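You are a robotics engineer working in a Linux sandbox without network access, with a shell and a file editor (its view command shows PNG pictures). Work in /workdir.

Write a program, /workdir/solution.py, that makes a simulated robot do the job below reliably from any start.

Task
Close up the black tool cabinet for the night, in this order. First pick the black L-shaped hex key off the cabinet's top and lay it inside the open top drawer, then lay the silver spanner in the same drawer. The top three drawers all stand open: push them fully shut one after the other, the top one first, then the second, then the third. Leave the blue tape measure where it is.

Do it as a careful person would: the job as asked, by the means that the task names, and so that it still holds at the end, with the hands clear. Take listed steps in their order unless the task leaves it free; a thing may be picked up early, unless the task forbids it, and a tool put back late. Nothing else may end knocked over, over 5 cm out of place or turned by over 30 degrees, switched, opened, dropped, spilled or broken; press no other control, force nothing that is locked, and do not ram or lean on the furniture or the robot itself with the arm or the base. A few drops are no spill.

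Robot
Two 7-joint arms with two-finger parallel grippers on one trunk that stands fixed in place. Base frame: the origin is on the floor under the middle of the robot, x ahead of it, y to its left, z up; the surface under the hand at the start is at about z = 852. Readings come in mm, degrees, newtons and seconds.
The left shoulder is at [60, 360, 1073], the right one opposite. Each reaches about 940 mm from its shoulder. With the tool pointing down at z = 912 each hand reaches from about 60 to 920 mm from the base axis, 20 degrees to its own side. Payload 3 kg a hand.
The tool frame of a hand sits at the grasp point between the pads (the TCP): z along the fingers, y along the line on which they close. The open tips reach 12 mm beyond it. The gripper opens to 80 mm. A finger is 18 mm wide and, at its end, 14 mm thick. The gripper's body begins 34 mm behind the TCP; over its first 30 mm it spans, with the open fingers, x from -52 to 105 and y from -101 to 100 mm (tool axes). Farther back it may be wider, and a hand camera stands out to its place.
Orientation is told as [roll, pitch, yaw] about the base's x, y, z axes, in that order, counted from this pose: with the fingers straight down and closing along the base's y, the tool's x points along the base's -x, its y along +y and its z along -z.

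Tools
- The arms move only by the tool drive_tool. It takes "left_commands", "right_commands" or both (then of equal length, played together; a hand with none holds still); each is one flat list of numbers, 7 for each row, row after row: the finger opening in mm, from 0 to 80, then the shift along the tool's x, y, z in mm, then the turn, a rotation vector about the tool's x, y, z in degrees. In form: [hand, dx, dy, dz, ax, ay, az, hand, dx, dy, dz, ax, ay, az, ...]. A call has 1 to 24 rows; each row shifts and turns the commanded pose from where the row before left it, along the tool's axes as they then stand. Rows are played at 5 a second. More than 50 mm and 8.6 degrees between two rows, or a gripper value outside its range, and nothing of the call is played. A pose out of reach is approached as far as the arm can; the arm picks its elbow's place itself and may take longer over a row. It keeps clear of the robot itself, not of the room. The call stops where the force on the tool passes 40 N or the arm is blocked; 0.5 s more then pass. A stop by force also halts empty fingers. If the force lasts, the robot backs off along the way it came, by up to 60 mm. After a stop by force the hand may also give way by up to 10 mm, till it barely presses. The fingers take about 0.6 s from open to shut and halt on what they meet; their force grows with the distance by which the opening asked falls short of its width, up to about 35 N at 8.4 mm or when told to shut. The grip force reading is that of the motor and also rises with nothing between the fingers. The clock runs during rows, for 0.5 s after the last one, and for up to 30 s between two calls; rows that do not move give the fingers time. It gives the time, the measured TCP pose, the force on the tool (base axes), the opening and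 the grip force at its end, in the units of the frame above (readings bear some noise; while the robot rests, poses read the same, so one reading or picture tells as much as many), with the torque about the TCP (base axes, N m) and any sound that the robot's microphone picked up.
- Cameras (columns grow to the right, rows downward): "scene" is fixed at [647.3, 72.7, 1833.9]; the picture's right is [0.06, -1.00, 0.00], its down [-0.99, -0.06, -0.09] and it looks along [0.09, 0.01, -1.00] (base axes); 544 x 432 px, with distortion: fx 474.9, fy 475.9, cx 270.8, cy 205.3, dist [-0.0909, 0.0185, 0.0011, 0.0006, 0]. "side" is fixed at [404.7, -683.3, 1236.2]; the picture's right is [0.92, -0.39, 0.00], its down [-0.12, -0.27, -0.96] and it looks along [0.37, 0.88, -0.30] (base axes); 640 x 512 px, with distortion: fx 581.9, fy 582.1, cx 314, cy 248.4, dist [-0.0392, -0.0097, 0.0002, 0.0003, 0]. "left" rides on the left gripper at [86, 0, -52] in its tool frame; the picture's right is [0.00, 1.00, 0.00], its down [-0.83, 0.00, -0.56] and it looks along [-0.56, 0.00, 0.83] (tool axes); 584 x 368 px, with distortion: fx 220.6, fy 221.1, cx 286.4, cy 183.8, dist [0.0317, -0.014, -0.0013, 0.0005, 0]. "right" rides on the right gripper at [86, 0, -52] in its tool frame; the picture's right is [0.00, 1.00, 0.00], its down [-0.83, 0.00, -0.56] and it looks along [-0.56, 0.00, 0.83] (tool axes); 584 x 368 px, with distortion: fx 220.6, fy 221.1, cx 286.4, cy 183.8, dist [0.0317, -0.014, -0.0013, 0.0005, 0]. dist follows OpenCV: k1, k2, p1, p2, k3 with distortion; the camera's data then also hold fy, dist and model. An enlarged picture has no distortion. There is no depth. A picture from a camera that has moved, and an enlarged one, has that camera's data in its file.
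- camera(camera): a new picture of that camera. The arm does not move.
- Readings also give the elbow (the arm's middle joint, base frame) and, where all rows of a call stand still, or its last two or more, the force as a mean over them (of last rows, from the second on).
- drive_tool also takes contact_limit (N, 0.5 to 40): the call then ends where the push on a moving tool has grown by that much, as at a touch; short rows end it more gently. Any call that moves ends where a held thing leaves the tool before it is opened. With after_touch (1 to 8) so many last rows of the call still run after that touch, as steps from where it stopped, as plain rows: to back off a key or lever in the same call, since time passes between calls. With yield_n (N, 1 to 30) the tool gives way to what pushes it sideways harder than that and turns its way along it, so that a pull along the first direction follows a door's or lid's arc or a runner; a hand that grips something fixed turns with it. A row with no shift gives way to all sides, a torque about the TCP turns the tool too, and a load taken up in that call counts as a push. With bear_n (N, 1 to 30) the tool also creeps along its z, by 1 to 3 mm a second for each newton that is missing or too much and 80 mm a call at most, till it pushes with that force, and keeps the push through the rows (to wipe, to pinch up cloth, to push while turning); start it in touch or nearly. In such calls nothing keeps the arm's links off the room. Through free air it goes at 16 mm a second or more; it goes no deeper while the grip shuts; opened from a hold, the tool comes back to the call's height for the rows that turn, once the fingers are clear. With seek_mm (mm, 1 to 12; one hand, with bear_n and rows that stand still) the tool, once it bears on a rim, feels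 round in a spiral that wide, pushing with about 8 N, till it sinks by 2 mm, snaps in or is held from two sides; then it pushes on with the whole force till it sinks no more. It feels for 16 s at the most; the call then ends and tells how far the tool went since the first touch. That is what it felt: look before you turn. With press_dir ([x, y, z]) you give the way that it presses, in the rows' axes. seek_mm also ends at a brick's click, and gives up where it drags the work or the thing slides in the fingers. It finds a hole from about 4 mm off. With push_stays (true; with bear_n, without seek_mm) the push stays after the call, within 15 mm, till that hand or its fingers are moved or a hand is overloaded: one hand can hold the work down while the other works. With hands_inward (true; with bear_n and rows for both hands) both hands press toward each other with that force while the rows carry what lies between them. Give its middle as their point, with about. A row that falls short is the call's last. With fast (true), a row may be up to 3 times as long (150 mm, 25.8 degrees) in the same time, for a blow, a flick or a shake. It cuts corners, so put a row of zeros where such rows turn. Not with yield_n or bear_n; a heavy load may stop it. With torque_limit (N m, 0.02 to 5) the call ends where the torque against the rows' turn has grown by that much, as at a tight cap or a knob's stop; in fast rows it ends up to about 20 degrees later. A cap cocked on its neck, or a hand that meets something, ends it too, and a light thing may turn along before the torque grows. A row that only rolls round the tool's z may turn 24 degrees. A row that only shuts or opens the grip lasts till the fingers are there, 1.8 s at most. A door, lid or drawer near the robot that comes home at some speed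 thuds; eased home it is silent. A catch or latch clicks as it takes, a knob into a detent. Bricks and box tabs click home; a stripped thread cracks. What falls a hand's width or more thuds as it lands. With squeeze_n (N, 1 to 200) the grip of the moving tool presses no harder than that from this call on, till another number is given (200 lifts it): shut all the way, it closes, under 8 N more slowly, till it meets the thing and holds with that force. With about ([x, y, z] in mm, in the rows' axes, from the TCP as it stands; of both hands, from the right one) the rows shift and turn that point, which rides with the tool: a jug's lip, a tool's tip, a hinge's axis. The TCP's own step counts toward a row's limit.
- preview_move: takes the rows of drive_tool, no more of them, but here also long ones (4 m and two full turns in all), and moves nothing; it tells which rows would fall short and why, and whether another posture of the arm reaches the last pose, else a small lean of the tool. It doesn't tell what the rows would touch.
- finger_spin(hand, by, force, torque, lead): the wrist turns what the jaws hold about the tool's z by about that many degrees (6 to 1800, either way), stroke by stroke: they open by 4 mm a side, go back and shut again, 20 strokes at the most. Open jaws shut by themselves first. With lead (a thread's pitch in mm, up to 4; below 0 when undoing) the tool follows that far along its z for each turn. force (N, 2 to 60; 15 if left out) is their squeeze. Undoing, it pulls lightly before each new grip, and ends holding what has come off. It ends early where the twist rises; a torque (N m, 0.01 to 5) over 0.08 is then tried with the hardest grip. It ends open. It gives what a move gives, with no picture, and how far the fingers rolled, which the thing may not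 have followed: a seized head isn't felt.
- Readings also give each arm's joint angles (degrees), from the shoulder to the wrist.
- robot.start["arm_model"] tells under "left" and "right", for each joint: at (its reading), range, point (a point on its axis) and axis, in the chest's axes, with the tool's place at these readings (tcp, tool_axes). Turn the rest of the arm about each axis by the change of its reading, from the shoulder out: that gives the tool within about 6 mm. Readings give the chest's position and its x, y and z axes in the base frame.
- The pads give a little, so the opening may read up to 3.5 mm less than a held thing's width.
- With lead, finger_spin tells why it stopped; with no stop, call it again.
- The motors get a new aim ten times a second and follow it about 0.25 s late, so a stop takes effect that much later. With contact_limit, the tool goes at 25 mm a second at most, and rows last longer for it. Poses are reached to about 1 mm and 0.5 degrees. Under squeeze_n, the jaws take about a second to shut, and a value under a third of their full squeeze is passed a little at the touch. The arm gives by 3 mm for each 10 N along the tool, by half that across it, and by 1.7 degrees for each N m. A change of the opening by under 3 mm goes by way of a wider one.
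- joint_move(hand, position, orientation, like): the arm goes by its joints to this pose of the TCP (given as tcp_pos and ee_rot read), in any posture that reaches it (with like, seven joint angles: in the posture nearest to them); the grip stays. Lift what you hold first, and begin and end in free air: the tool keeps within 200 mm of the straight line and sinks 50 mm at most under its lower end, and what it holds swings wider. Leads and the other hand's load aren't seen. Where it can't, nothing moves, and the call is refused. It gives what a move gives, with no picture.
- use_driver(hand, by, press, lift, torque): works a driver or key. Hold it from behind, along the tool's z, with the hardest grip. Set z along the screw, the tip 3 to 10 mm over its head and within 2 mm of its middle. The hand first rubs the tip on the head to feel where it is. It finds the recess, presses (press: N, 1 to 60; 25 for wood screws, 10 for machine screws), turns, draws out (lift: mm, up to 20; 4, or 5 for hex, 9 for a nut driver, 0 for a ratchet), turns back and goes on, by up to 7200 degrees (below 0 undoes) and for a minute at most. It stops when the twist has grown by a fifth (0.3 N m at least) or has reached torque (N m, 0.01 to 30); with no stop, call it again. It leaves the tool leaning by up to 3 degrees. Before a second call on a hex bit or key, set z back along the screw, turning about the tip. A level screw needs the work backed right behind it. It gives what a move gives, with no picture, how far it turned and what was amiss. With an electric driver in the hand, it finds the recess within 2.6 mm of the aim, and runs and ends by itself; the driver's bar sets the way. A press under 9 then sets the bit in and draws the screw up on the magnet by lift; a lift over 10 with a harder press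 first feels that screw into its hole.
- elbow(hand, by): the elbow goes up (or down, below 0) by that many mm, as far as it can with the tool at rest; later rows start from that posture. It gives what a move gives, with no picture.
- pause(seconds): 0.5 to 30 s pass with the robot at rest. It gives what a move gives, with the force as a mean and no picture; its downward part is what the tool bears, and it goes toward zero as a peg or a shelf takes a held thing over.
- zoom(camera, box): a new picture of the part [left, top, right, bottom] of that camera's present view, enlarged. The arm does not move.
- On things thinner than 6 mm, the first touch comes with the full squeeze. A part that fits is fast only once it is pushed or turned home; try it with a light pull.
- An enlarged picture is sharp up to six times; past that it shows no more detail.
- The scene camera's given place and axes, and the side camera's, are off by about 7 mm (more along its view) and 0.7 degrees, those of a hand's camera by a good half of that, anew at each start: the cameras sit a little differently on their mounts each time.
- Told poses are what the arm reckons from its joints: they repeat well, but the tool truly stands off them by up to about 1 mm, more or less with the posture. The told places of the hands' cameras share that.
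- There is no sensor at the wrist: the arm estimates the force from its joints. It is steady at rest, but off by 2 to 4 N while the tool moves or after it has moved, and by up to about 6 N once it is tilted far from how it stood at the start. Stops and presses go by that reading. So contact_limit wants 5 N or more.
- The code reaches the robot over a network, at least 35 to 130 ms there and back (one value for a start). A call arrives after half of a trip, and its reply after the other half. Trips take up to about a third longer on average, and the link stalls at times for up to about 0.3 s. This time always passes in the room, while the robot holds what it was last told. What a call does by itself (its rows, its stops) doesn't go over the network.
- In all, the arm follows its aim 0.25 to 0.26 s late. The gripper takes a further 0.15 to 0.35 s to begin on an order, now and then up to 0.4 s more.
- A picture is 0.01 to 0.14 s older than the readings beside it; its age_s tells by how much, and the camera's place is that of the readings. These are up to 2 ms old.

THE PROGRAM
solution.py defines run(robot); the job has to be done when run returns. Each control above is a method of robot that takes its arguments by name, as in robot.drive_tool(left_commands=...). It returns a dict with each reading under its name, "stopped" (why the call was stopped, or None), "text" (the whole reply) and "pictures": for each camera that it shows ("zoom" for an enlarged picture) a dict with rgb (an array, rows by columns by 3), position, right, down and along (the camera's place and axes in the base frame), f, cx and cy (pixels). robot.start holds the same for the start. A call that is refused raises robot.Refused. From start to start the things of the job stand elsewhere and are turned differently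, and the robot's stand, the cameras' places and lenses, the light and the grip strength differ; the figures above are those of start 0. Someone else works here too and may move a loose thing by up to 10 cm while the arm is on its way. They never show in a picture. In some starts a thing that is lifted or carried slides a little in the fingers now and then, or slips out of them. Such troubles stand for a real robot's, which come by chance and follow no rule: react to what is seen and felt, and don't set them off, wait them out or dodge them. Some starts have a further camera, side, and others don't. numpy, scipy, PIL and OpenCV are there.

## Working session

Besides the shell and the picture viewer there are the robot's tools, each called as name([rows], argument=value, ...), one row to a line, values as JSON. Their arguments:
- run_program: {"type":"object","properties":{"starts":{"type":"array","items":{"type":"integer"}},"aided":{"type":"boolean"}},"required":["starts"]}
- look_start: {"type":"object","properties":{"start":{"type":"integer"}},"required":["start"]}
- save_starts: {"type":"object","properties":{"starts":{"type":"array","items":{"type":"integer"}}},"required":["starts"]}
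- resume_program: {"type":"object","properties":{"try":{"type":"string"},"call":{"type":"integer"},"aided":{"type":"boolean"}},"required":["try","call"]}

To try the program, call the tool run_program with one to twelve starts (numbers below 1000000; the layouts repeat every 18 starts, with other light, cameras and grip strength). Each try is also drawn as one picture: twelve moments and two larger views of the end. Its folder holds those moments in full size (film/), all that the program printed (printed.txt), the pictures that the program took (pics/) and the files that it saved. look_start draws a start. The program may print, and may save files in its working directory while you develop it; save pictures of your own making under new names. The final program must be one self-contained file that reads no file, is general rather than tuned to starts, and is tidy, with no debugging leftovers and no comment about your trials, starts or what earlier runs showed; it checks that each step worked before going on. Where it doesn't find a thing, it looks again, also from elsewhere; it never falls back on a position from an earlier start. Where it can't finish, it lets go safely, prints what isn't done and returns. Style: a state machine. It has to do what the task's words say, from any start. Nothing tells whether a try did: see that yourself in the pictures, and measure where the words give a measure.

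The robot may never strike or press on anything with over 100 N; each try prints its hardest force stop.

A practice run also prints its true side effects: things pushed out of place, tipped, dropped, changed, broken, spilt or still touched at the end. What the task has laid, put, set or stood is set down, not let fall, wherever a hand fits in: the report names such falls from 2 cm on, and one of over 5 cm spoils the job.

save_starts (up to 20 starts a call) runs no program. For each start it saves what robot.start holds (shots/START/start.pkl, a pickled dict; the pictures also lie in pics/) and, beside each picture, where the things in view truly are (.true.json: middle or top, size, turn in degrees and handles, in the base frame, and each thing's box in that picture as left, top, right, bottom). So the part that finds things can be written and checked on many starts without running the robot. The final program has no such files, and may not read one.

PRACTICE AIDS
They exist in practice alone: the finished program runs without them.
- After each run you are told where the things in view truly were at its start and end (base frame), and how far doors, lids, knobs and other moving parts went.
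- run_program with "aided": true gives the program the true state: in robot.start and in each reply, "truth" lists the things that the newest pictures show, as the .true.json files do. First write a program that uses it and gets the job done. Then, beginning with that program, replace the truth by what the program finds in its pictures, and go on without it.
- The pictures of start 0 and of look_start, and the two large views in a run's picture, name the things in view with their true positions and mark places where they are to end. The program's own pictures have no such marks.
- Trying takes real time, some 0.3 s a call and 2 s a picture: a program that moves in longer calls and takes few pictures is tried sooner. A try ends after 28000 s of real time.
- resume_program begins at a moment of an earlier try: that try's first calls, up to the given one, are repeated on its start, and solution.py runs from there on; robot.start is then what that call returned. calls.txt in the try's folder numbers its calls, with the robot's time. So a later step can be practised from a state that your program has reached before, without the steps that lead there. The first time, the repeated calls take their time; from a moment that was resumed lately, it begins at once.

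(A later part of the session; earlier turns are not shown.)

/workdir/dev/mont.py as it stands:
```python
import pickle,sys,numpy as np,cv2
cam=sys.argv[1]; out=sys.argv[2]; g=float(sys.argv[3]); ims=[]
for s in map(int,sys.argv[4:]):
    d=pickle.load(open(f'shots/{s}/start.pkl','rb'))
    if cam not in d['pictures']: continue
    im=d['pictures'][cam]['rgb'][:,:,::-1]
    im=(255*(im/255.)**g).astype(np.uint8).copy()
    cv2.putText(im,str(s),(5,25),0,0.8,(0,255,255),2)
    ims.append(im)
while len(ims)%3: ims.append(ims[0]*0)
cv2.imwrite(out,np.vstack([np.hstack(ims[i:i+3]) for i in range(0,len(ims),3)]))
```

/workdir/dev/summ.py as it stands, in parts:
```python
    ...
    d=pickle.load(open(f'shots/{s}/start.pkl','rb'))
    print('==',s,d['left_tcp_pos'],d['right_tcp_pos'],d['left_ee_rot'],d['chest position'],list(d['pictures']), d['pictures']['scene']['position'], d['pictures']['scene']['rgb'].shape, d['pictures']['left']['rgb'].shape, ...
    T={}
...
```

View /workdir/dev/m1.png

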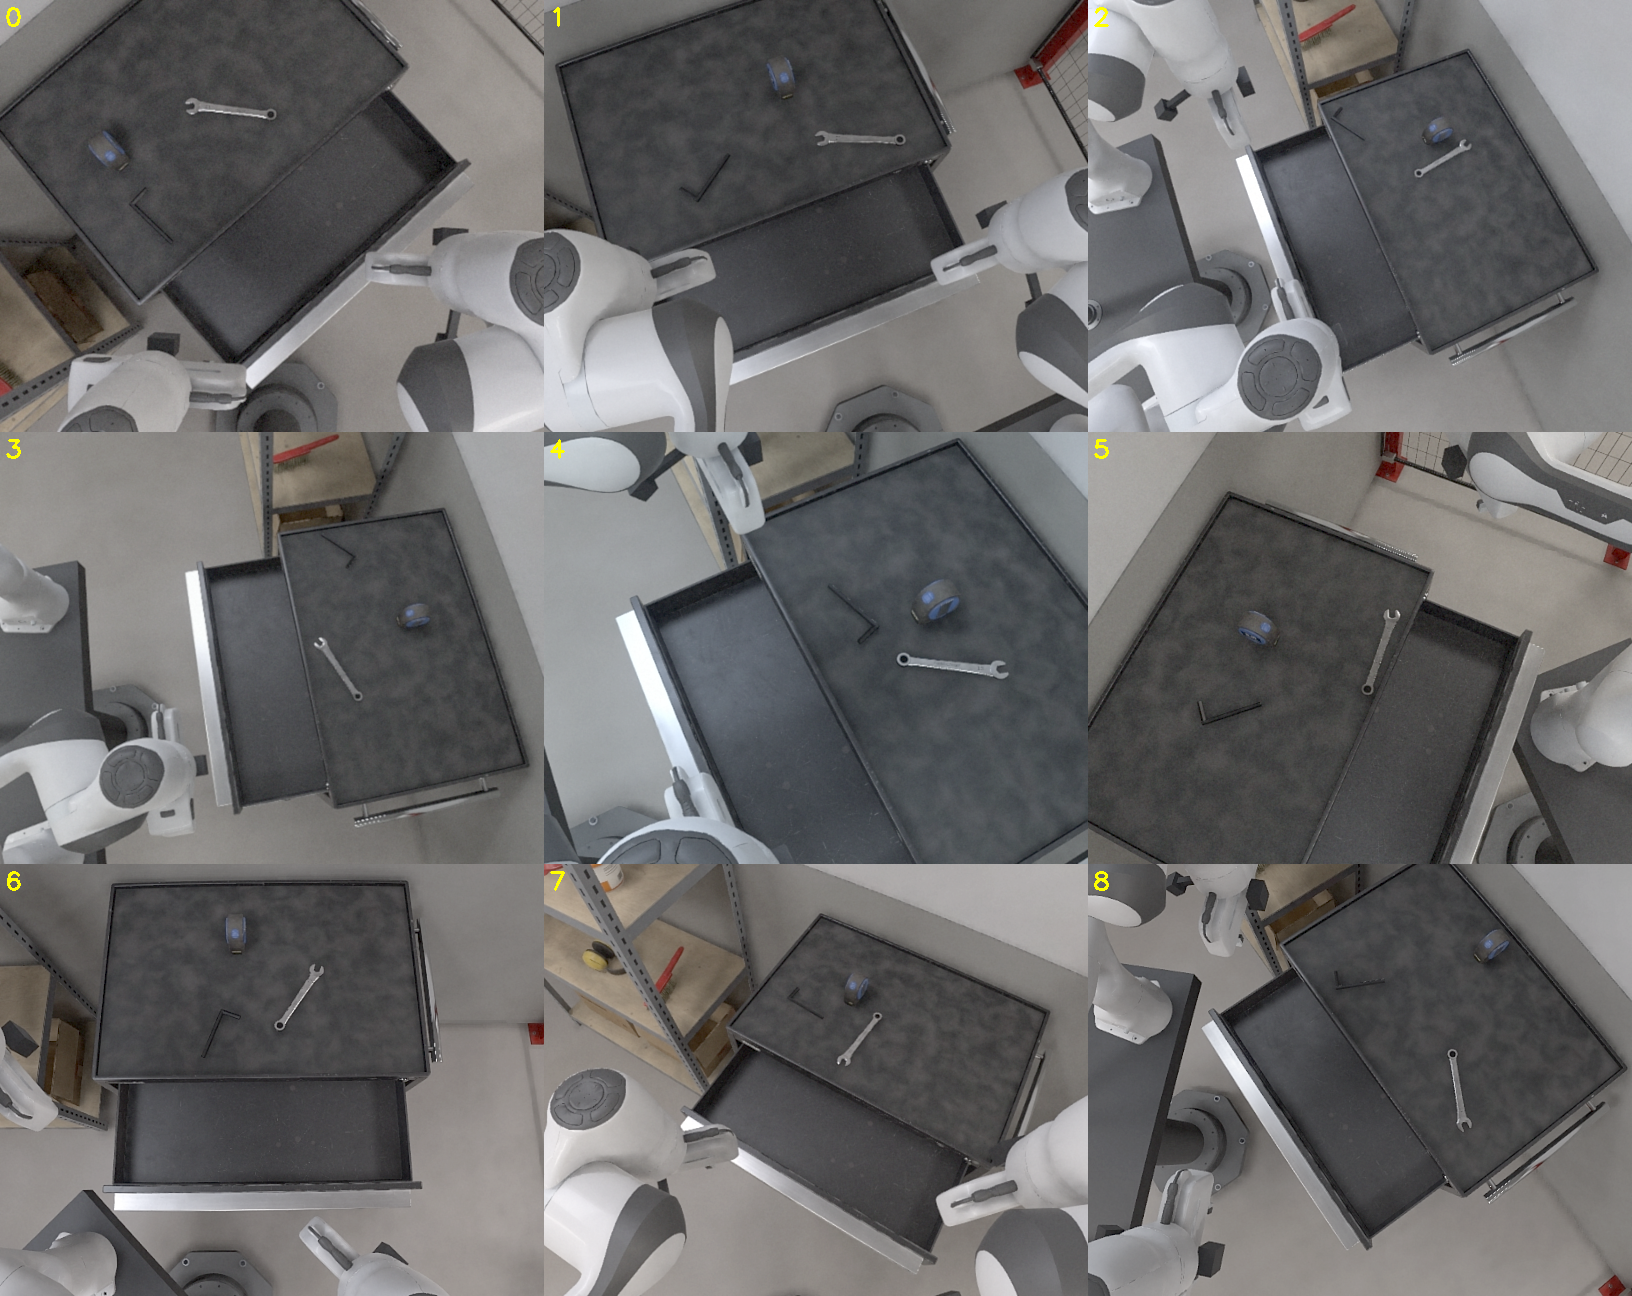

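View /workdir/dev/m2.png

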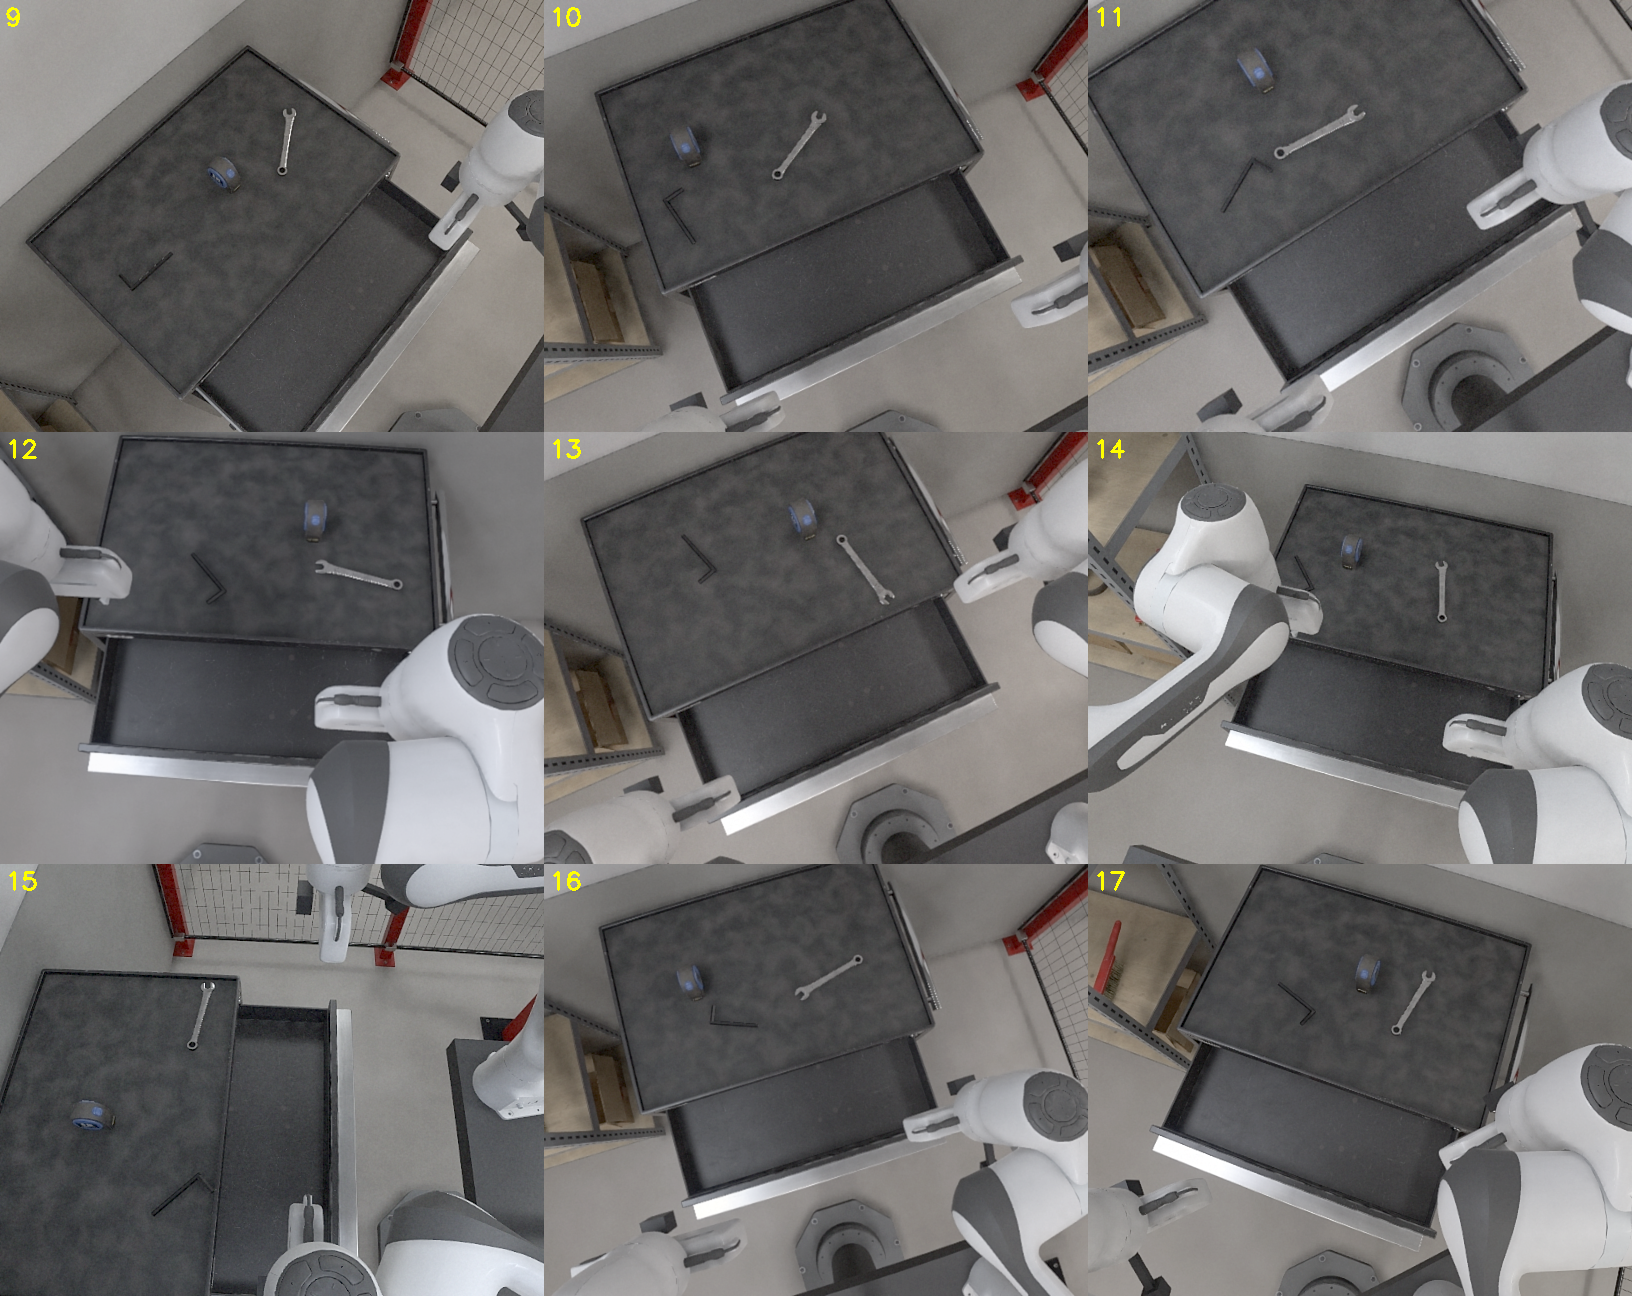

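```bash
cd /workdir; python3 dev/mont.py side dev/m1.png 0.6 0 1 2 3 5 6 7 9 15; python3 dev/mont.py left dev/m2.png 0.6 0 1 2 3 5 6 7 9 14
```

```text
(no output)
```

View /workdir/dev/m1.png

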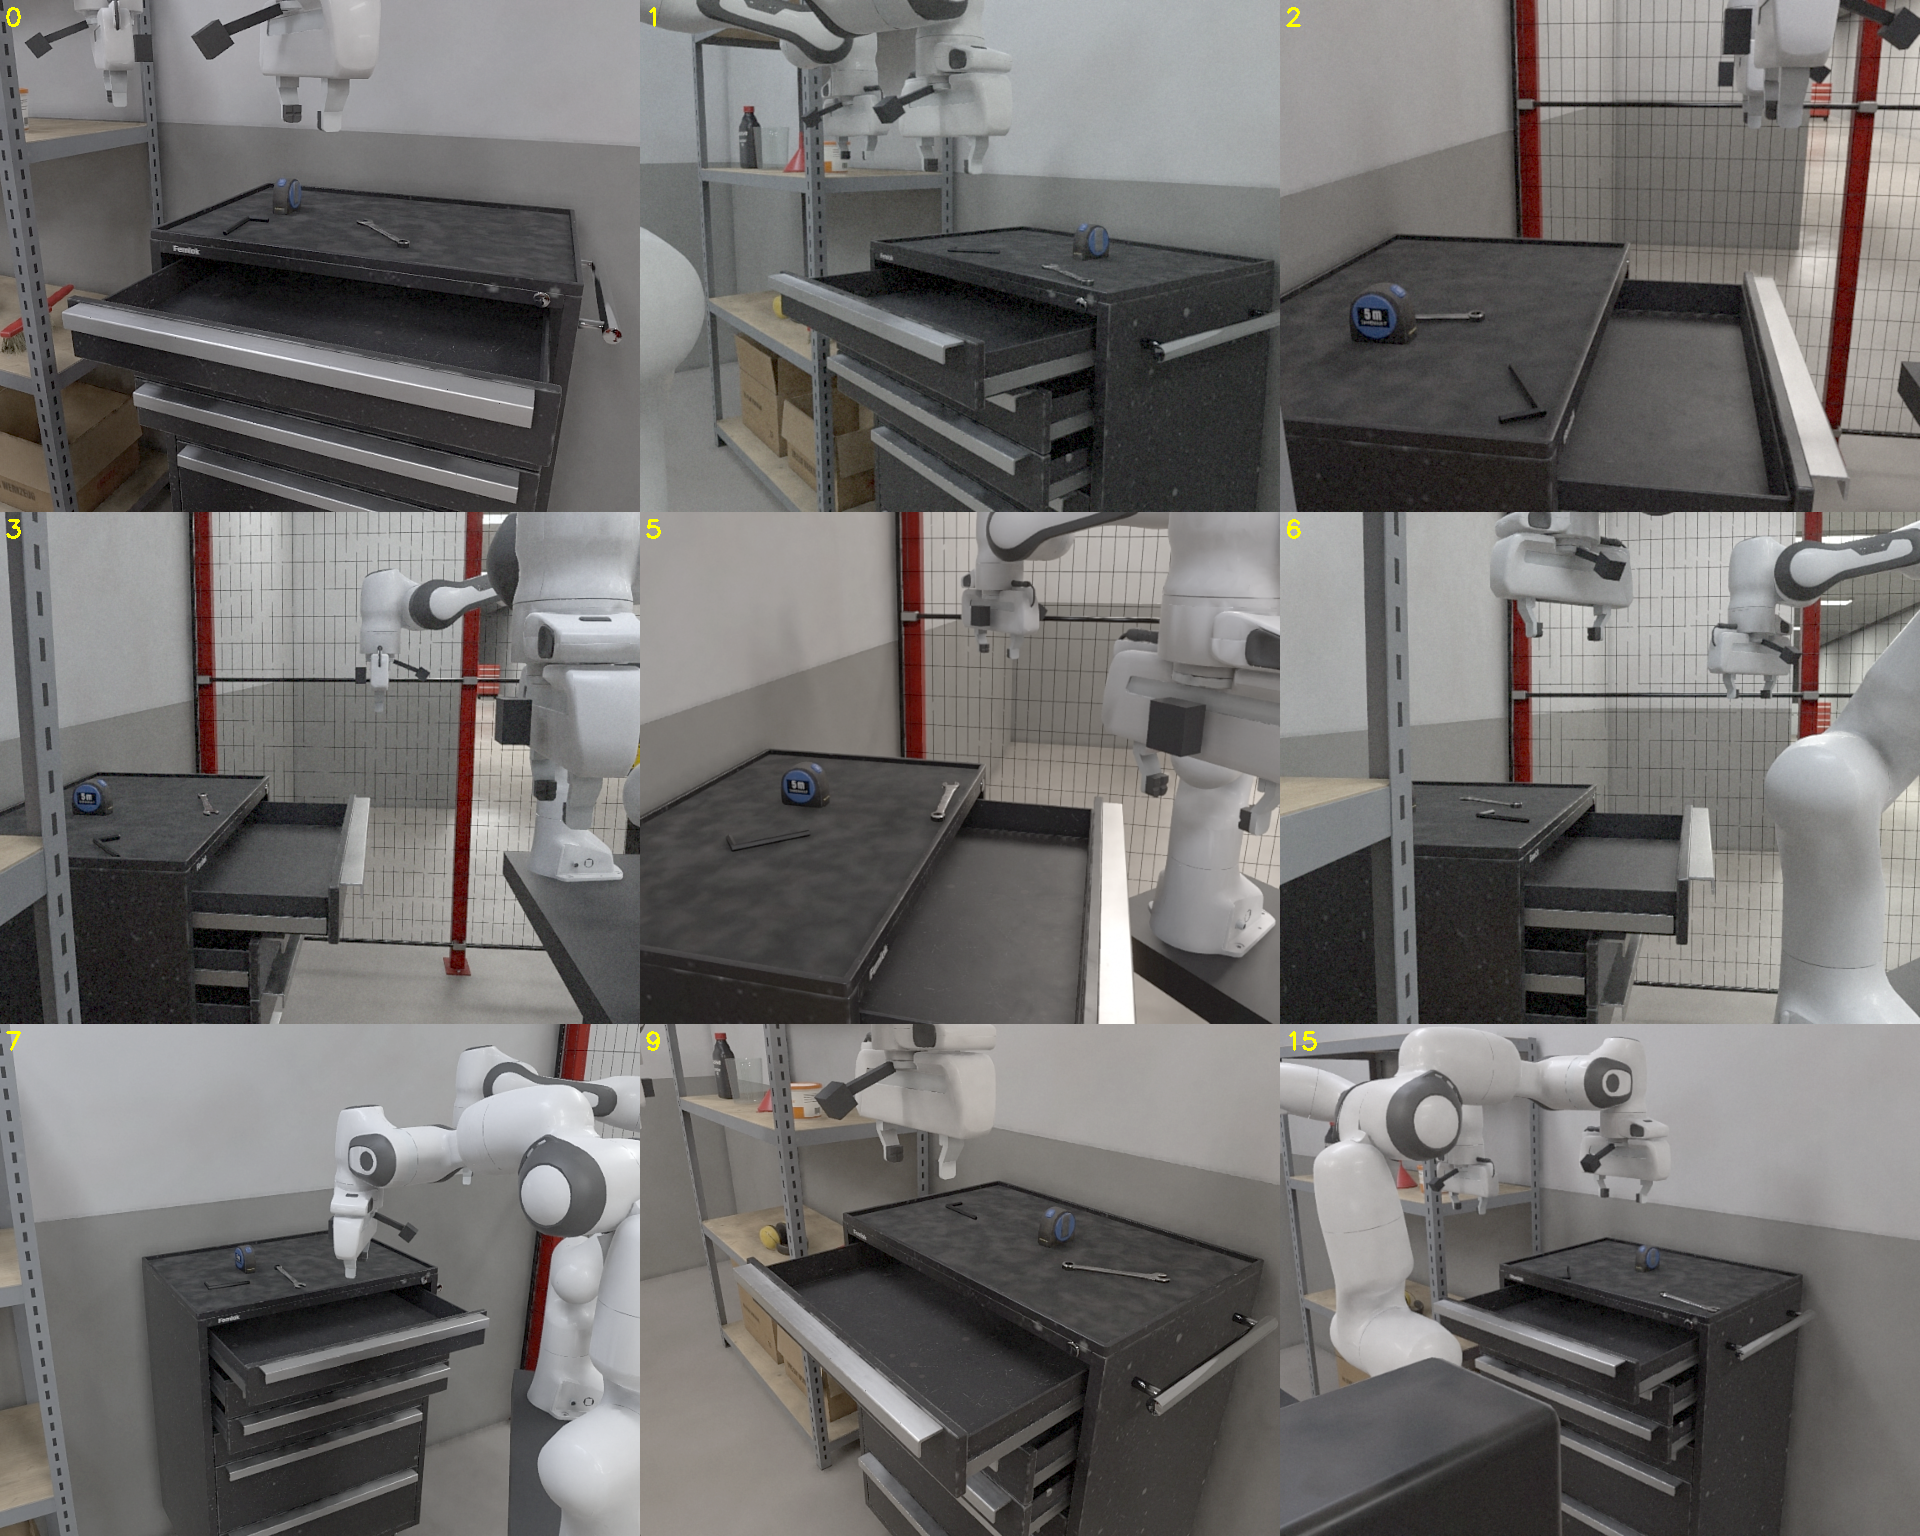

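View /workdir/dev/m2.png

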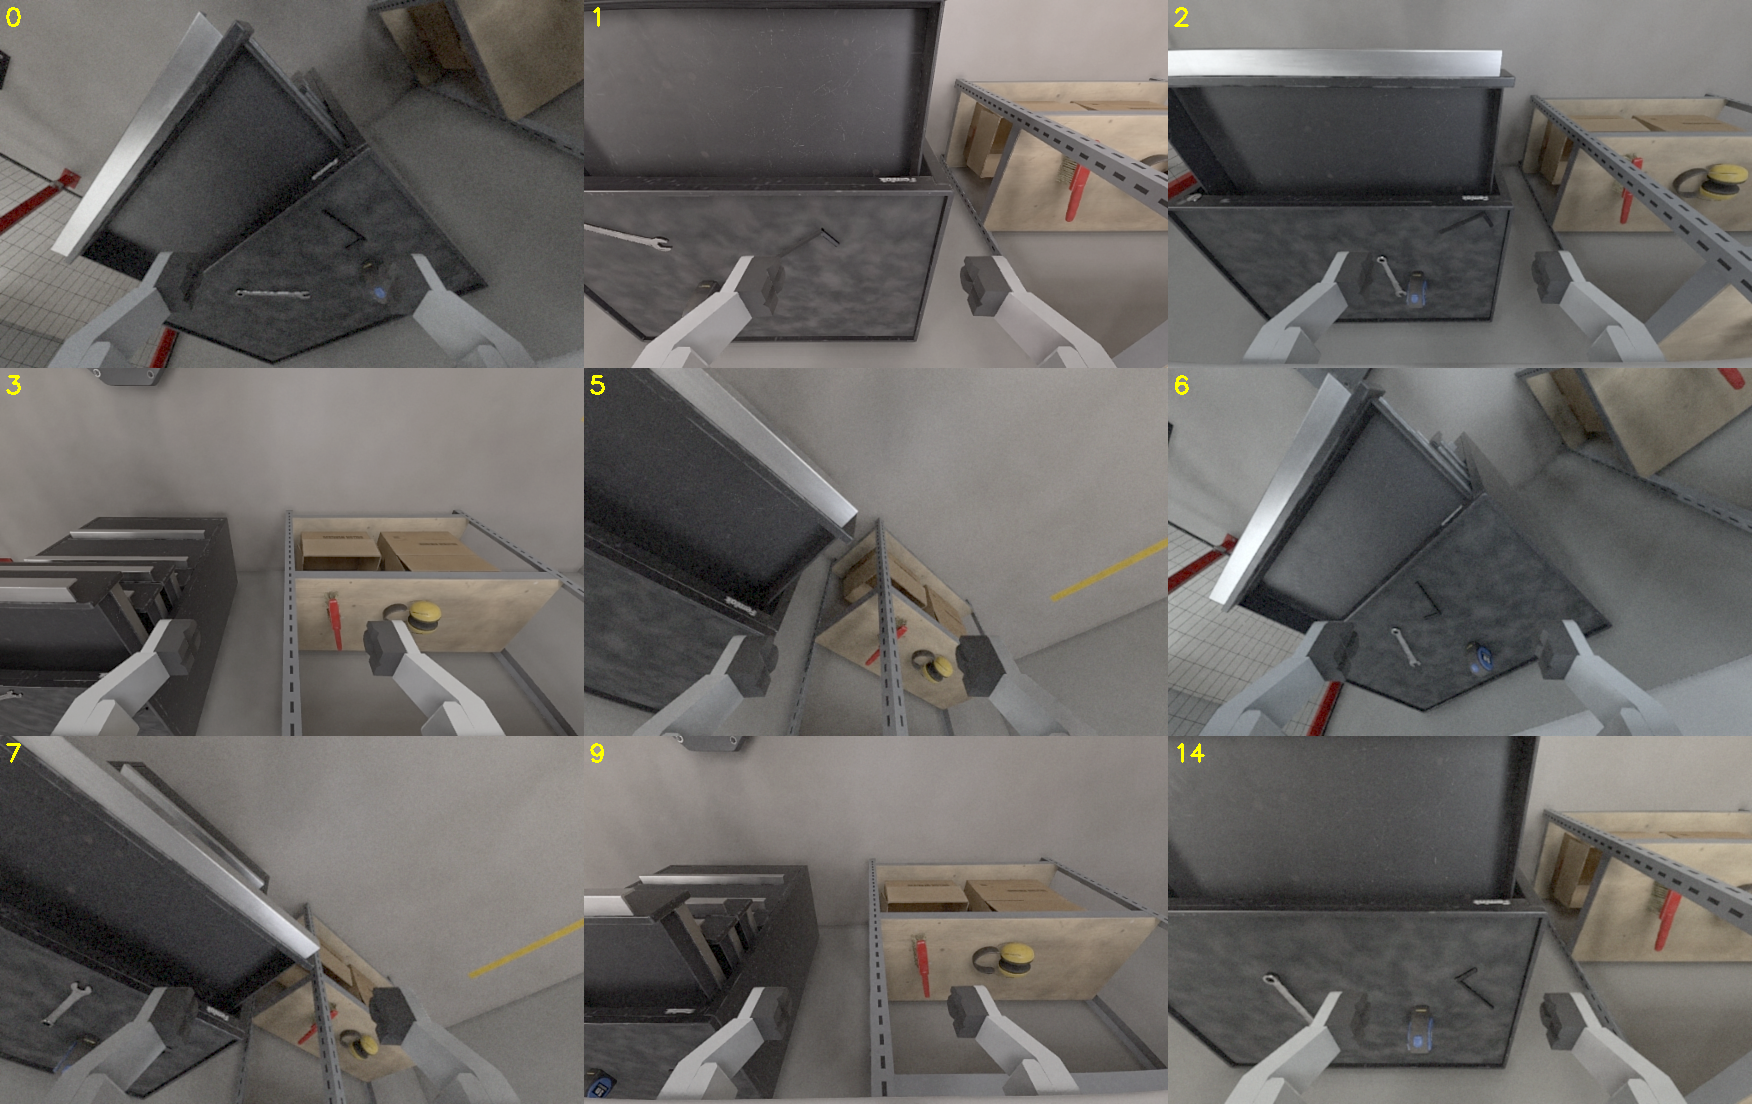

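```bash
cd /workdir; cat > dev/common.py <<'E'
import json,glob,pickle,sys,numpy as np,cv2
def load(s):
    d=pickle.load(open(f'/workdir/shots/{s}/start.pkl','rb'))
    T={}
    for f in glob.glob(f'/workdir/shots/{s}/pics/*.true.json'):
        for t in json.load(open(f))['things']: T[t['name']]=t
    return d,T
def cabpose(T):
    t=T['top tool cabinet drawer']; yaw=np.radians(T['top tool cabinet drawer inside']['yaw']+90)
    a=np.array([np.cos(yaw),np.sin(yaw)])
    o=(np.array(t['handles'][0][:2])+a*t['now']+np.array(t['centre'][:2])+a*(t['now']-163)+np.array(T['top tool cabinet drawer inside']['top'][:2])+a*(t['now']-253))/3
    return np.array([o[0],o[1],yaw])
def c2w(pose,P):
    P=np.asarray(P,float); c,s=np.cos(pose[2]),np.sin(pose[2])
    return np.stack([pose[0]+c*P[...,0]-s*P[...,1],pose[1]+s*P[...,0]+c*P[...,1],P[...,2]],-1)
def w2c(pose,P):
    P=np.asarray(P,float); c,s=np.cos(pose[2]),np.sin(pose[2]); x=P[...,0]-pose[0]; y=P[...,1]-pose[1]
    return np.stack([c*x+s*y,-s*x+c*y,P[...,2]],-1)
def proj(p,P):
    R=np.array([p['right'],p['down'],p['along']]); Q=(np.asarray(P,float)-p['position'])@R.T
    z=np.maximum(Q[...,2],1e-3); x=Q[...,0]/z; y=Q[...,1]/z
    k=p.get('dist'); k=np.zeros(5) if k is None else k
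    r2=np.minimum(x*x+y*y,3); g=1+k[0]*r2+k[1]*r2*r2
    xd=x*g+2*k[2]*x*y+k[3]*(r2+2*x*x); yd=y*g+k[2]*(r2+2*y*y)+2*k[3]*x*y
    return np.stack([p['f']*xd+p['cx'],p.get('fy',p['f'])*yd+p['cy']],-1)
def gam(im,g=0.6): return (255*(im/255.)**g).astype(np.uint8)
E
cat > dev/rect.py <<'E'
from common import *
ims=[]
for s,cam,z in [(6,'scene',970),(3,'scene',970),(6,'scene',915),(3,'scene',915)]:
    d,T=load(s); pose=cabpose(T); p=d['pictures'][cam]
    A,B=np.meshgrid(np.arange(560,-280,-1.),np.arange(440,-440,-1.),indexing='ij')
    uv=proj(p,c2w(pose,np.stack([A,B,A*0+z],-1))).astype(np.float32)
    im=gam(cv2.remap(p['rgb'],uv[...,0],uv[...,1],cv2.INTER_CUBIC))[:,:,::-1].copy()
    for a in range(-250,551,50): cv2.line(im,(430,560-a),(450,560-a),(0,255,255),1); cv2.putText(im,str(a),(452,564-a),0,.4,(0,255,255))
    for b in range(-400,401,50): cv2.line(im,(440-b,380),(440-b,400),(0,255,255),1); cv2.putText(im,str(b),(425-b,375),0,.4,(0,255,255))
    ims.append(im)
cv2.imwrite('m1.png',np.vstack([np.hstack(ims[:2]),np.hstack(ims[2:])]))
for s in range(18):
    d,T=load(s); pose=cabpose(T)
    print(s,pose[:2].round(),np.degrees(pose[2]).round(),[ (w2c(pose,T[n]['centre'])[:2].round().tolist(),round(min(np.hypot(T[n]['centre'][0]-60,abs(T[n]['centre'][1])-360),2000))) for n in ['large hex key','spanner','tape measure'] if n in T])
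E
cd dev; python3 rect.py
```

```text
0 [741.  34.] 45.0 [([136.0, 207.0], 637), ([195.0, -25.0], 862), ([282.0, 195.0], 743)]
1 [698.  50.] 0.0 [([157.0, 119.0], 818), ([114.0, -180.0], 786)]
2 [ 648. -100.] 0.0 [([95.0, 247.0], 715), ([268.0, 67.0], 916)]
3 [748.   0.] 0.0 [([170.0, 264.0], 863), ([109.0, -38.0], 860)]
4 [648.   0.] 0.0 [([122.0, 107.0], 754), ([228.0, -46.0], 874), ([253.0, 50.0], 896)]
5 [ 459. -459.] -45.0 [([270.0, 53.0], 676), ([64.0, -147.0], 421), ([282.0, -88.0], 646)]
6 [600. 317.] 45.0 [([121.0, 81.0], 577), ([205.0, -80.0], 742)]
7 [ 600. -317.] -45.0 [([199.0, 202.0], 824), ([171.0, 41.0], 691)]
8 [671. 247.] 45.0 [([134.0, 168.0], 595), ([158.0, -158.0], 842)]
9 [648.   0.] 0.0 [([268.0, 203.0], 870), ([246.0, -199.0], 849)]
10 [698. -50.] 0.0 [([157.0, 246.0], 812), ([202.0, -7.0], 893)]
11 [648.   0.] 0.0 [([151.0, 174.0], 762), ([168.0, 16.0], 831)]
12 [ 648. -100.] 0.0 [([153.0, 118.0], 816), ([176.0, -187.0], 767)]
13 [648.  50.] 0.0 [([305.0, 149.0], 907), ([141.0, -161.0], 770), ([282.0, -89.0], 927)]
14 [648.   0.] 0.0 [([197.0, 263.0], 791), ([241.0, -81.0], 875), ([282.0, 150.0], 895)]
15 [ 698. -150.] 0.0 [([94.0, 153.0], 814), ([109.0, -235.0], 747)]
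16 [698.   0.] 0.0 [([184.0, 82.0], 868), ([210.0, -146.0], 875)]
17 [ 600. -317.] -45.0 [([169.0, 125.0], 748), ([260.0, -124.0], 676)]
```

View /workdir/dev/m1.png

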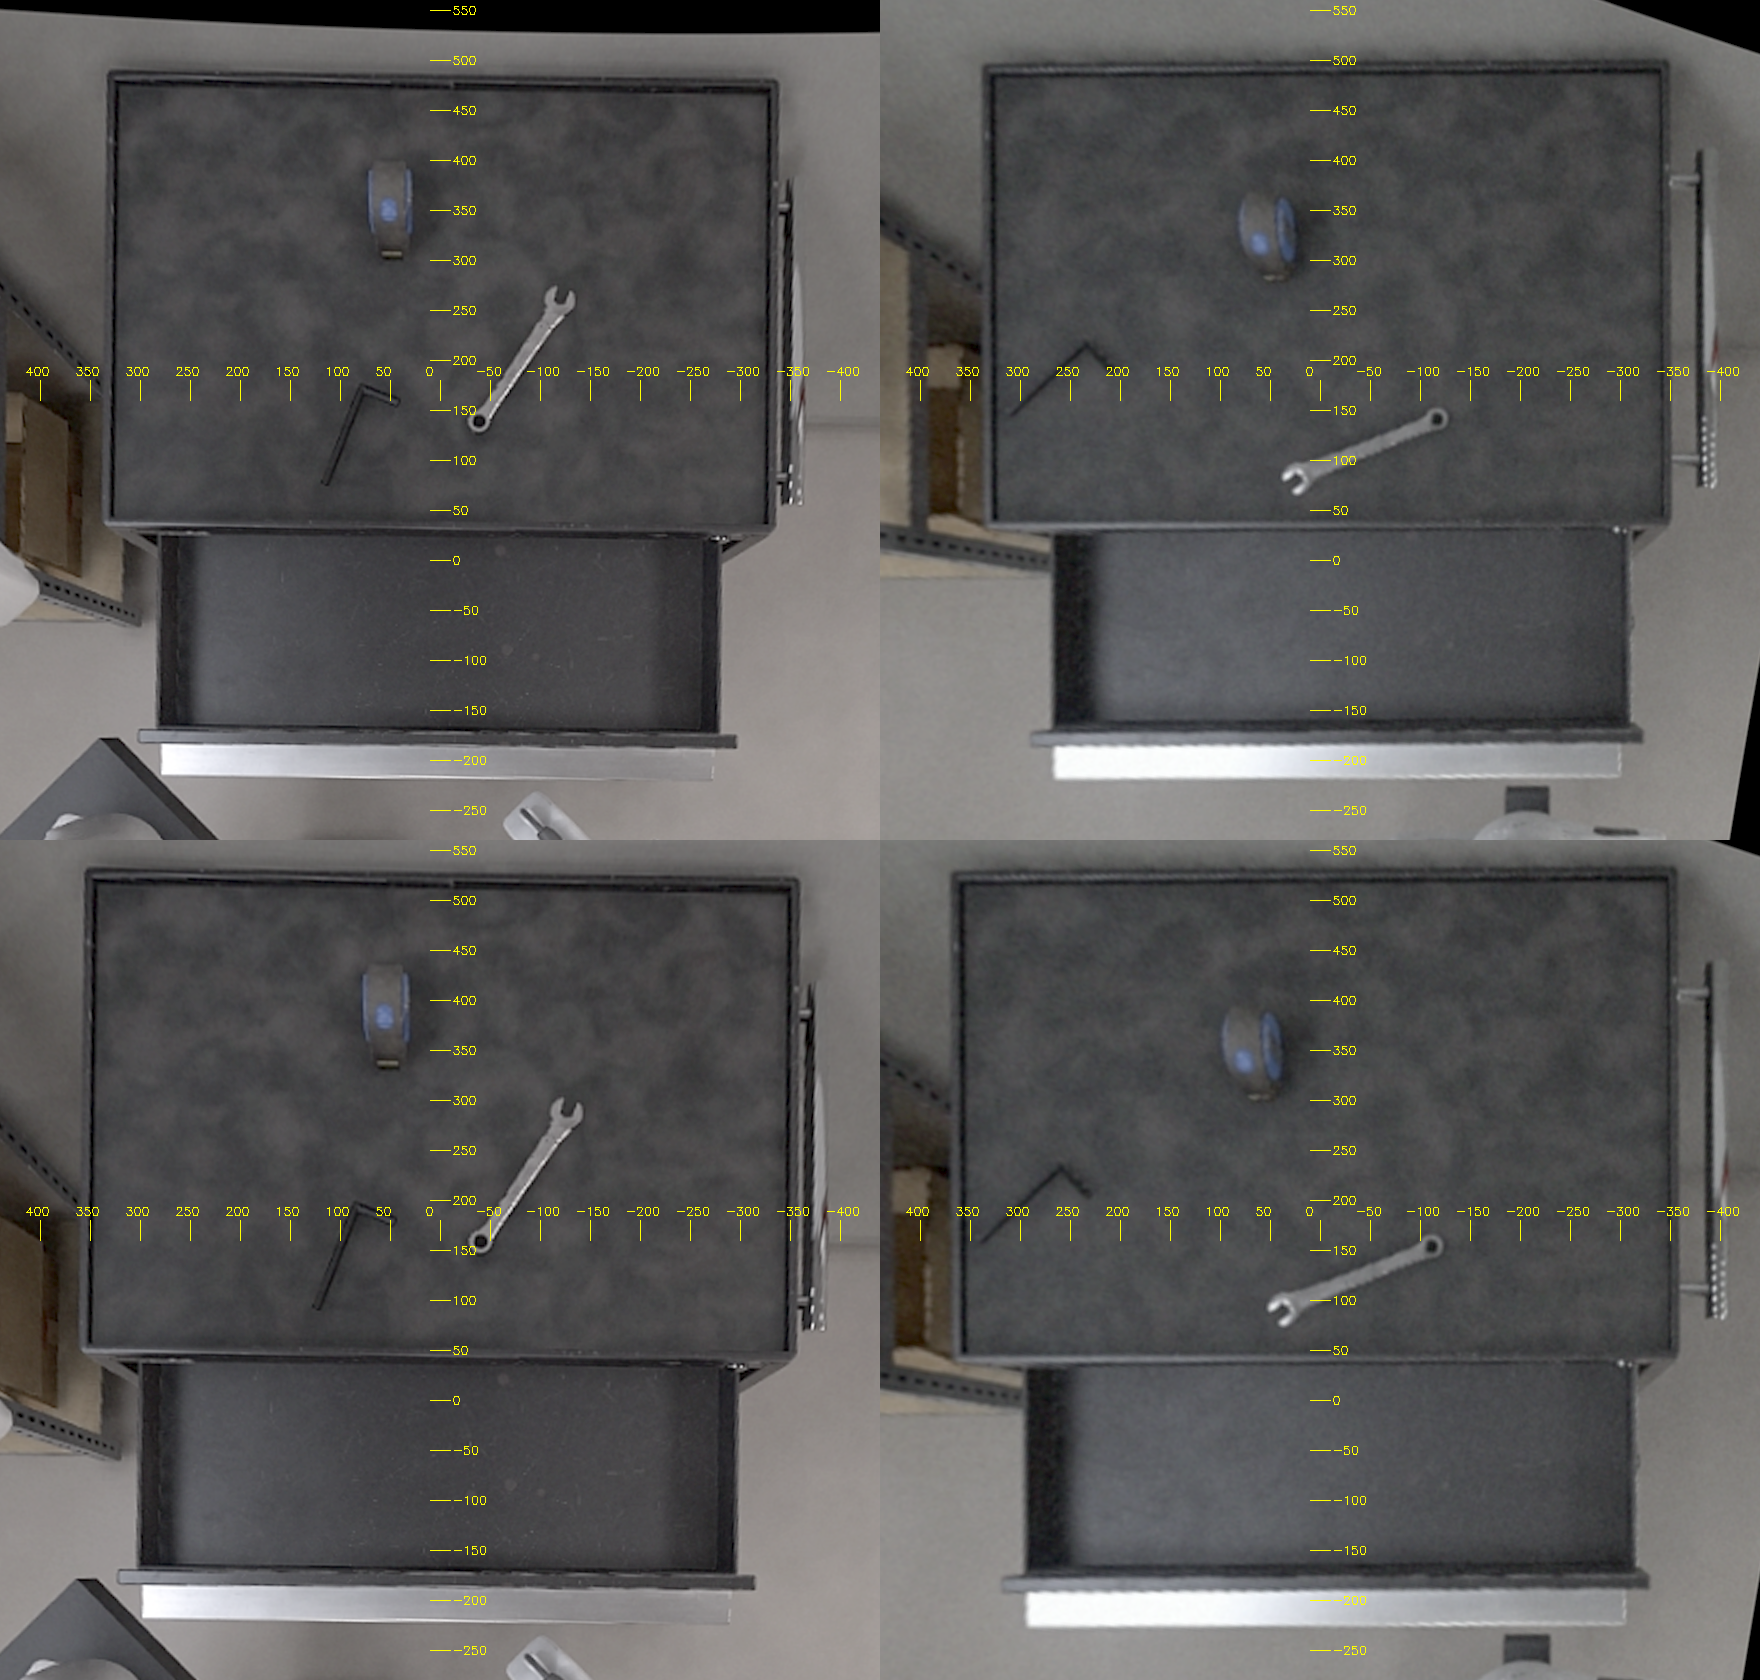

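```bash
cd /workdir; cat > dev/mlib.py <<'E'
import numpy as np, pickle, cv2
from scipy.spatial.transform import Rotation as Rot
R0=np.diag([-1.,1,-1])
def rot_of(e): return Rot.from_euler('xyz',e,degrees=True).as_matrix()@R0
def eul(R): return Rot.from_matrix(R@R0).as_euler('xyz',degrees=True).tolist()
class M:
    def __init__(s,robot): s.r=robot; s.st=robot.start; s.n=0; s.grip={'left':80,'right':80}
    def pose(s,h): return np.array(s.st[h+'_tcp_pos']),rot_of(s.st[h+'_ee_rot'])
    def rows(s,h,p,R,step=40,astep=8):
        p0,Ra=s.pose(h); R=Ra if R is None else R
        rv=Rot.from_matrix(Ra.T@R).as_rotvec()
        n=int(max(1,np.ceil(np.linalg.norm(p-p0)/step),np.ceil(np.degrees(np.linalg.norm(rv))/astep)))
        out=[]
        for i in range(n):
            Ri=Ra@Rot.from_rotvec(rv*i/n).as_matrix()
            out.append([s.grip[h],*(Ri.T@(p-p0)/n),*np.degrees(rv/n)])
        return out
    def go(s,h,p,R=None,step=40,**k):
        rows=s.rows(h,np.array(p,float),R,step)
        for i in range(0,len(rows),24):
            s.st=s.r.drive_tool(**{h+'_commands':[float(x) for r in rows[i:i+24] for x in r]},**k)
            if s.st['stopped']: break
        print(h,'to',np.round(p,1),'t',s.st['t'],s.st[h+'_tcp_pos'],s.st[h+'_ee_rot'],s.st[h+'_wrist_force'],s.st[h+'_joint angles'],s.st['stopped'],list(s.st.get('pictures',{})))
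        return s.st
    def save(s,name,pic):
        pickle.dump((pic,{k:v for k,v in s.st.items() if k!='pictures'}),open(f'{name}.pkl','wb'))
    def zoom(s,cam,box,name):
        r=s.r.zoom(camera=cam,box=box); s.save(name,r['pictures']['zoom']); return r
    def cam(s,cam,name):
        r=s.r.camera(camera=cam); s.save(name,r['pictures'][cam]); return r
E
cat dev/mlib.py > solution.py; cat >> solution.py <<'E'
def run(robot):
    m=M(robot)
    r=m.zoom('side',[290,250,400,360],'handle'); print(r['text']); print({k:(v if k!='rgb' else v.shape) for k,v in r['pictures']['zoom'].items()}); print(list(r))
    m.zoom('side',[150,240,330,450],'front')
    m.zoom('side',[170,380,350,512],'lower')
    r=m.zoom('scene',[260,70,540,390],'top');print(r['text']); print({k:(v if k!='rgb' else v.shape) for k,v in r['pictures']['zoom'].items()})
    r=m.zoom('left',[100,100,480,368],'lz');print(r['text']); print({k:(v if k!='rgb' else v.shape) for k,v in r['pictures']['zoom'].items()})
    r=m.go('left',[560,450,1100]); print(r['text']); print(list(r))
    r=m.cam('side','g0'); print(r['text'])
    m.go('left',[560,450,1100],rot_of([0,0,90]))
    m.cam('side','g90')
    m.go('left',[560,450,1100],rot_of([0,0,0]))
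    for args in ([80,0,0,0,0,0,0],[80,-400,0,100,0,0,0],[80,-300,-150,100,0,0,0, 80,0,0,0,0,0,170]):
        r=robot.preview_move(left_commands=args); print(r)
    m.go('left',[700,250,1100])
    m.cam('left','l1'); m.zoom('left',[100,0,480,368],'l1z')
    m.go('left',[850,250,1100])
    m.go('left',[900,250,1100])
    m.go('left',[700,250,1100])
E
```

```text
(no output)
```

run_program(starts=[3], aided=true)

```text
start 3: the program ran to its end; ended at 18 s after 19 calls; force stops 0; side effects: none; picture: runs/002_start3/film.png
truly, at the start (base frame, mm): large hex key middle [918.0, 264.0, 965.0], turned 133.0 degrees; top tool cabinet drawer inside top [781.0, 0.0, 852.0], turned -90.0 degrees; spanner middle [857.0, -38.0, 964.0], turned 112.0 degrees; top tool cabinet drawer middle [691.0, 0.0, 872.0], slid to 220.0 (shut 0.0, open 375.0); second tool cabinet drawer middle [811.0, 0.0, 779.0], slid to 100.0 (shut 0.0, open 375.0); third tool cabinet drawer middle [811.0, 0.0, 685.0], slid to 100.0 (shut 0.0, open 375.0)
truly, at the end (base frame, mm): large hex key middle [918.0, 264.0, 965.0], turned 133.0 degrees; top tool cabinet drawer inside top [781.0, 0.0, 852.0], turned -90.0 degrees; spanner middle [857.0, -38.0, 964.0], turned 112.0 degrees; top tool cabinet drawer middle [691.0, 0.0, 872.0], slid to 220.0 (shut 0.0, open 375.0); second tool cabinet drawer middle [811.0, 0.0, 779.0], slid to 100.0 (shut 0.0, open 375.0); third tool cabinet drawer middle [811.0, 0.0, 685.0], slid to 100.0 (shut 0.0, open 375.0); tape measure middle [1061.0, 50.0, 993.0], turned 180.0 degrees
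truly, parts that move: top tool cabinet drawer slides from 0 (shut) to 375 (open) mm: 220 at the start, 220 to 220 on the way, 220 at the end; second tool cabinet drawer slides from 0 (shut) to 375 (open) mm: 100 at the start, 100 to 100 on the way, 100 at the end; third tool cabinet drawer slides from 0 (shut) to 375 (open) mm: 100 at the start, 100 to 100 on the way, 100 at the end
open': [0.0, 375.0]}, {'name': 'second tool cabinet drawer', 'centre': [811.0, 0.0, 779.0], 'handles': [[648.0, 0.0, 819.0]], 'moves': 'slides', 'axis': [-1.0, 0.0, 0.0], 'now': 100.0, 'shut_open': [0.0, 375.0]}, {'name': 'third tool cabinet drawer', 'centre': [811.0, 0.0, 685.0], 'handles': [[648.0, 0.0, 725.0]], 'moves': 'slides', 'axis': [-1.0, 0.0, 0.0], 'now': 100.0, 'shut_open': [0.0, 375.0]}], 'pictures': {}}
{'stopped': None, 'text': 'left hand would fall short: row 1, 2 (row 1: the arm is stretched; short by 9.0 mm and 0.0 degrees; no clear posture reaches the last pose from here; it does with the tool turned by [5.0, -30.0, 0.0] degrees about the base axes)', 'left hand would fall short': 'row 1, 2 (row 1: the arm is stretched; short by 9.0 mm and 0.0 degrees; no clear posture reaches the last pose from here; it does with the tool turned by [5.0, -30.0, 0.0] degrees about the base axes)', 'truth': [{'name': 'large hex key', 'centre': [918.0, 264.0, 965.0], 'size': [109.0, 45.0, 9.0], 'yaw': 133.0, 'tilt': 0, 'foot_top_z': [960.0, 969.0]}, {'name': 'top tool cabinet drawer inside', 'top': [781.0, 0.0, 852.0], 'size': [600.0, 402.0], 'yaw': -90.0}, {'name': 'spanner', 'centre': [857.0, -38.0, 964.0], 'size': [174.0, 30.0, 9.0], 'yaw': 112.0, 'tilt': 1, 'foot_top_z': [958.0, 969.0], 'handles': [[857.0, -37.0, 964.0]]}, {'name': 'top tool cabinet drawer', 'centre': [691.0, 0.0, 872.0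], 'handles': [[528.0, 0.0, 912.0]], 'moves': 'slides', 'axis': [-1.0, 0.0, 0.0], 'now': 220.0, 'shut_open': [0.0, 375.0]}, {'name': 'second tool cabinet drawer', 'centre': [811.0, 0.0, 779.0], 'handles': [[648.0, 0.0, 819.0]], 'moves': 'slides', 'axis': [-1.0, 0.0, 0.0], 'now': 100.0, 'shut_open': [0.0, 375.0]}, {'name': 'third tool cabinet drawer', 'centre': [811.0, 0.0, 685.0], 'handles': [[648.0, 0.0, 725.0]], 'moves': 'slides', 'axis': [-1.0, 0.0, 0.0], 'now': 100.0, 'shut_open': [0.0, 375.0]}], 'pictures': {}}
left to [ 700  250 1100] t 12.6 [701.3, 251.7, 1101.9] [-0.3, -0.1, 0.2] [0.7, 1.4, 0.1] [-14.9, 19.0, 28.7, 91.2, -9.2, 72.0, 15.4] None []
left to [ 850  250 1100] t 14.5 [821.3, 250.4, 1099.6] [-0.4, -0.2, 0.5] [-0.8, 2.1, 1.0] [1.7, 57.2, 22.4, 27.2, -18.6, 97.0, 12.3] None []
left to [ 900  250 1100] t 15.3 [821.2, 250.1, 1099.5] [-0.4, -0.2, 0.5] [-0.8, 1.8, 1.6] [1.7, 57.2, 22.4, 27.1, -18.5, 97.1, 12.3] None []
left to [ 700  250 1100] t 17.8 [700.3, 250.7, 1099.9] [-0.4, -0.2, 0.5] [-0.2, 0.8, 0.1] [-17.9, 19.4, 32.2, 91.7, -10.4, 71.7, 16.6] None []
```

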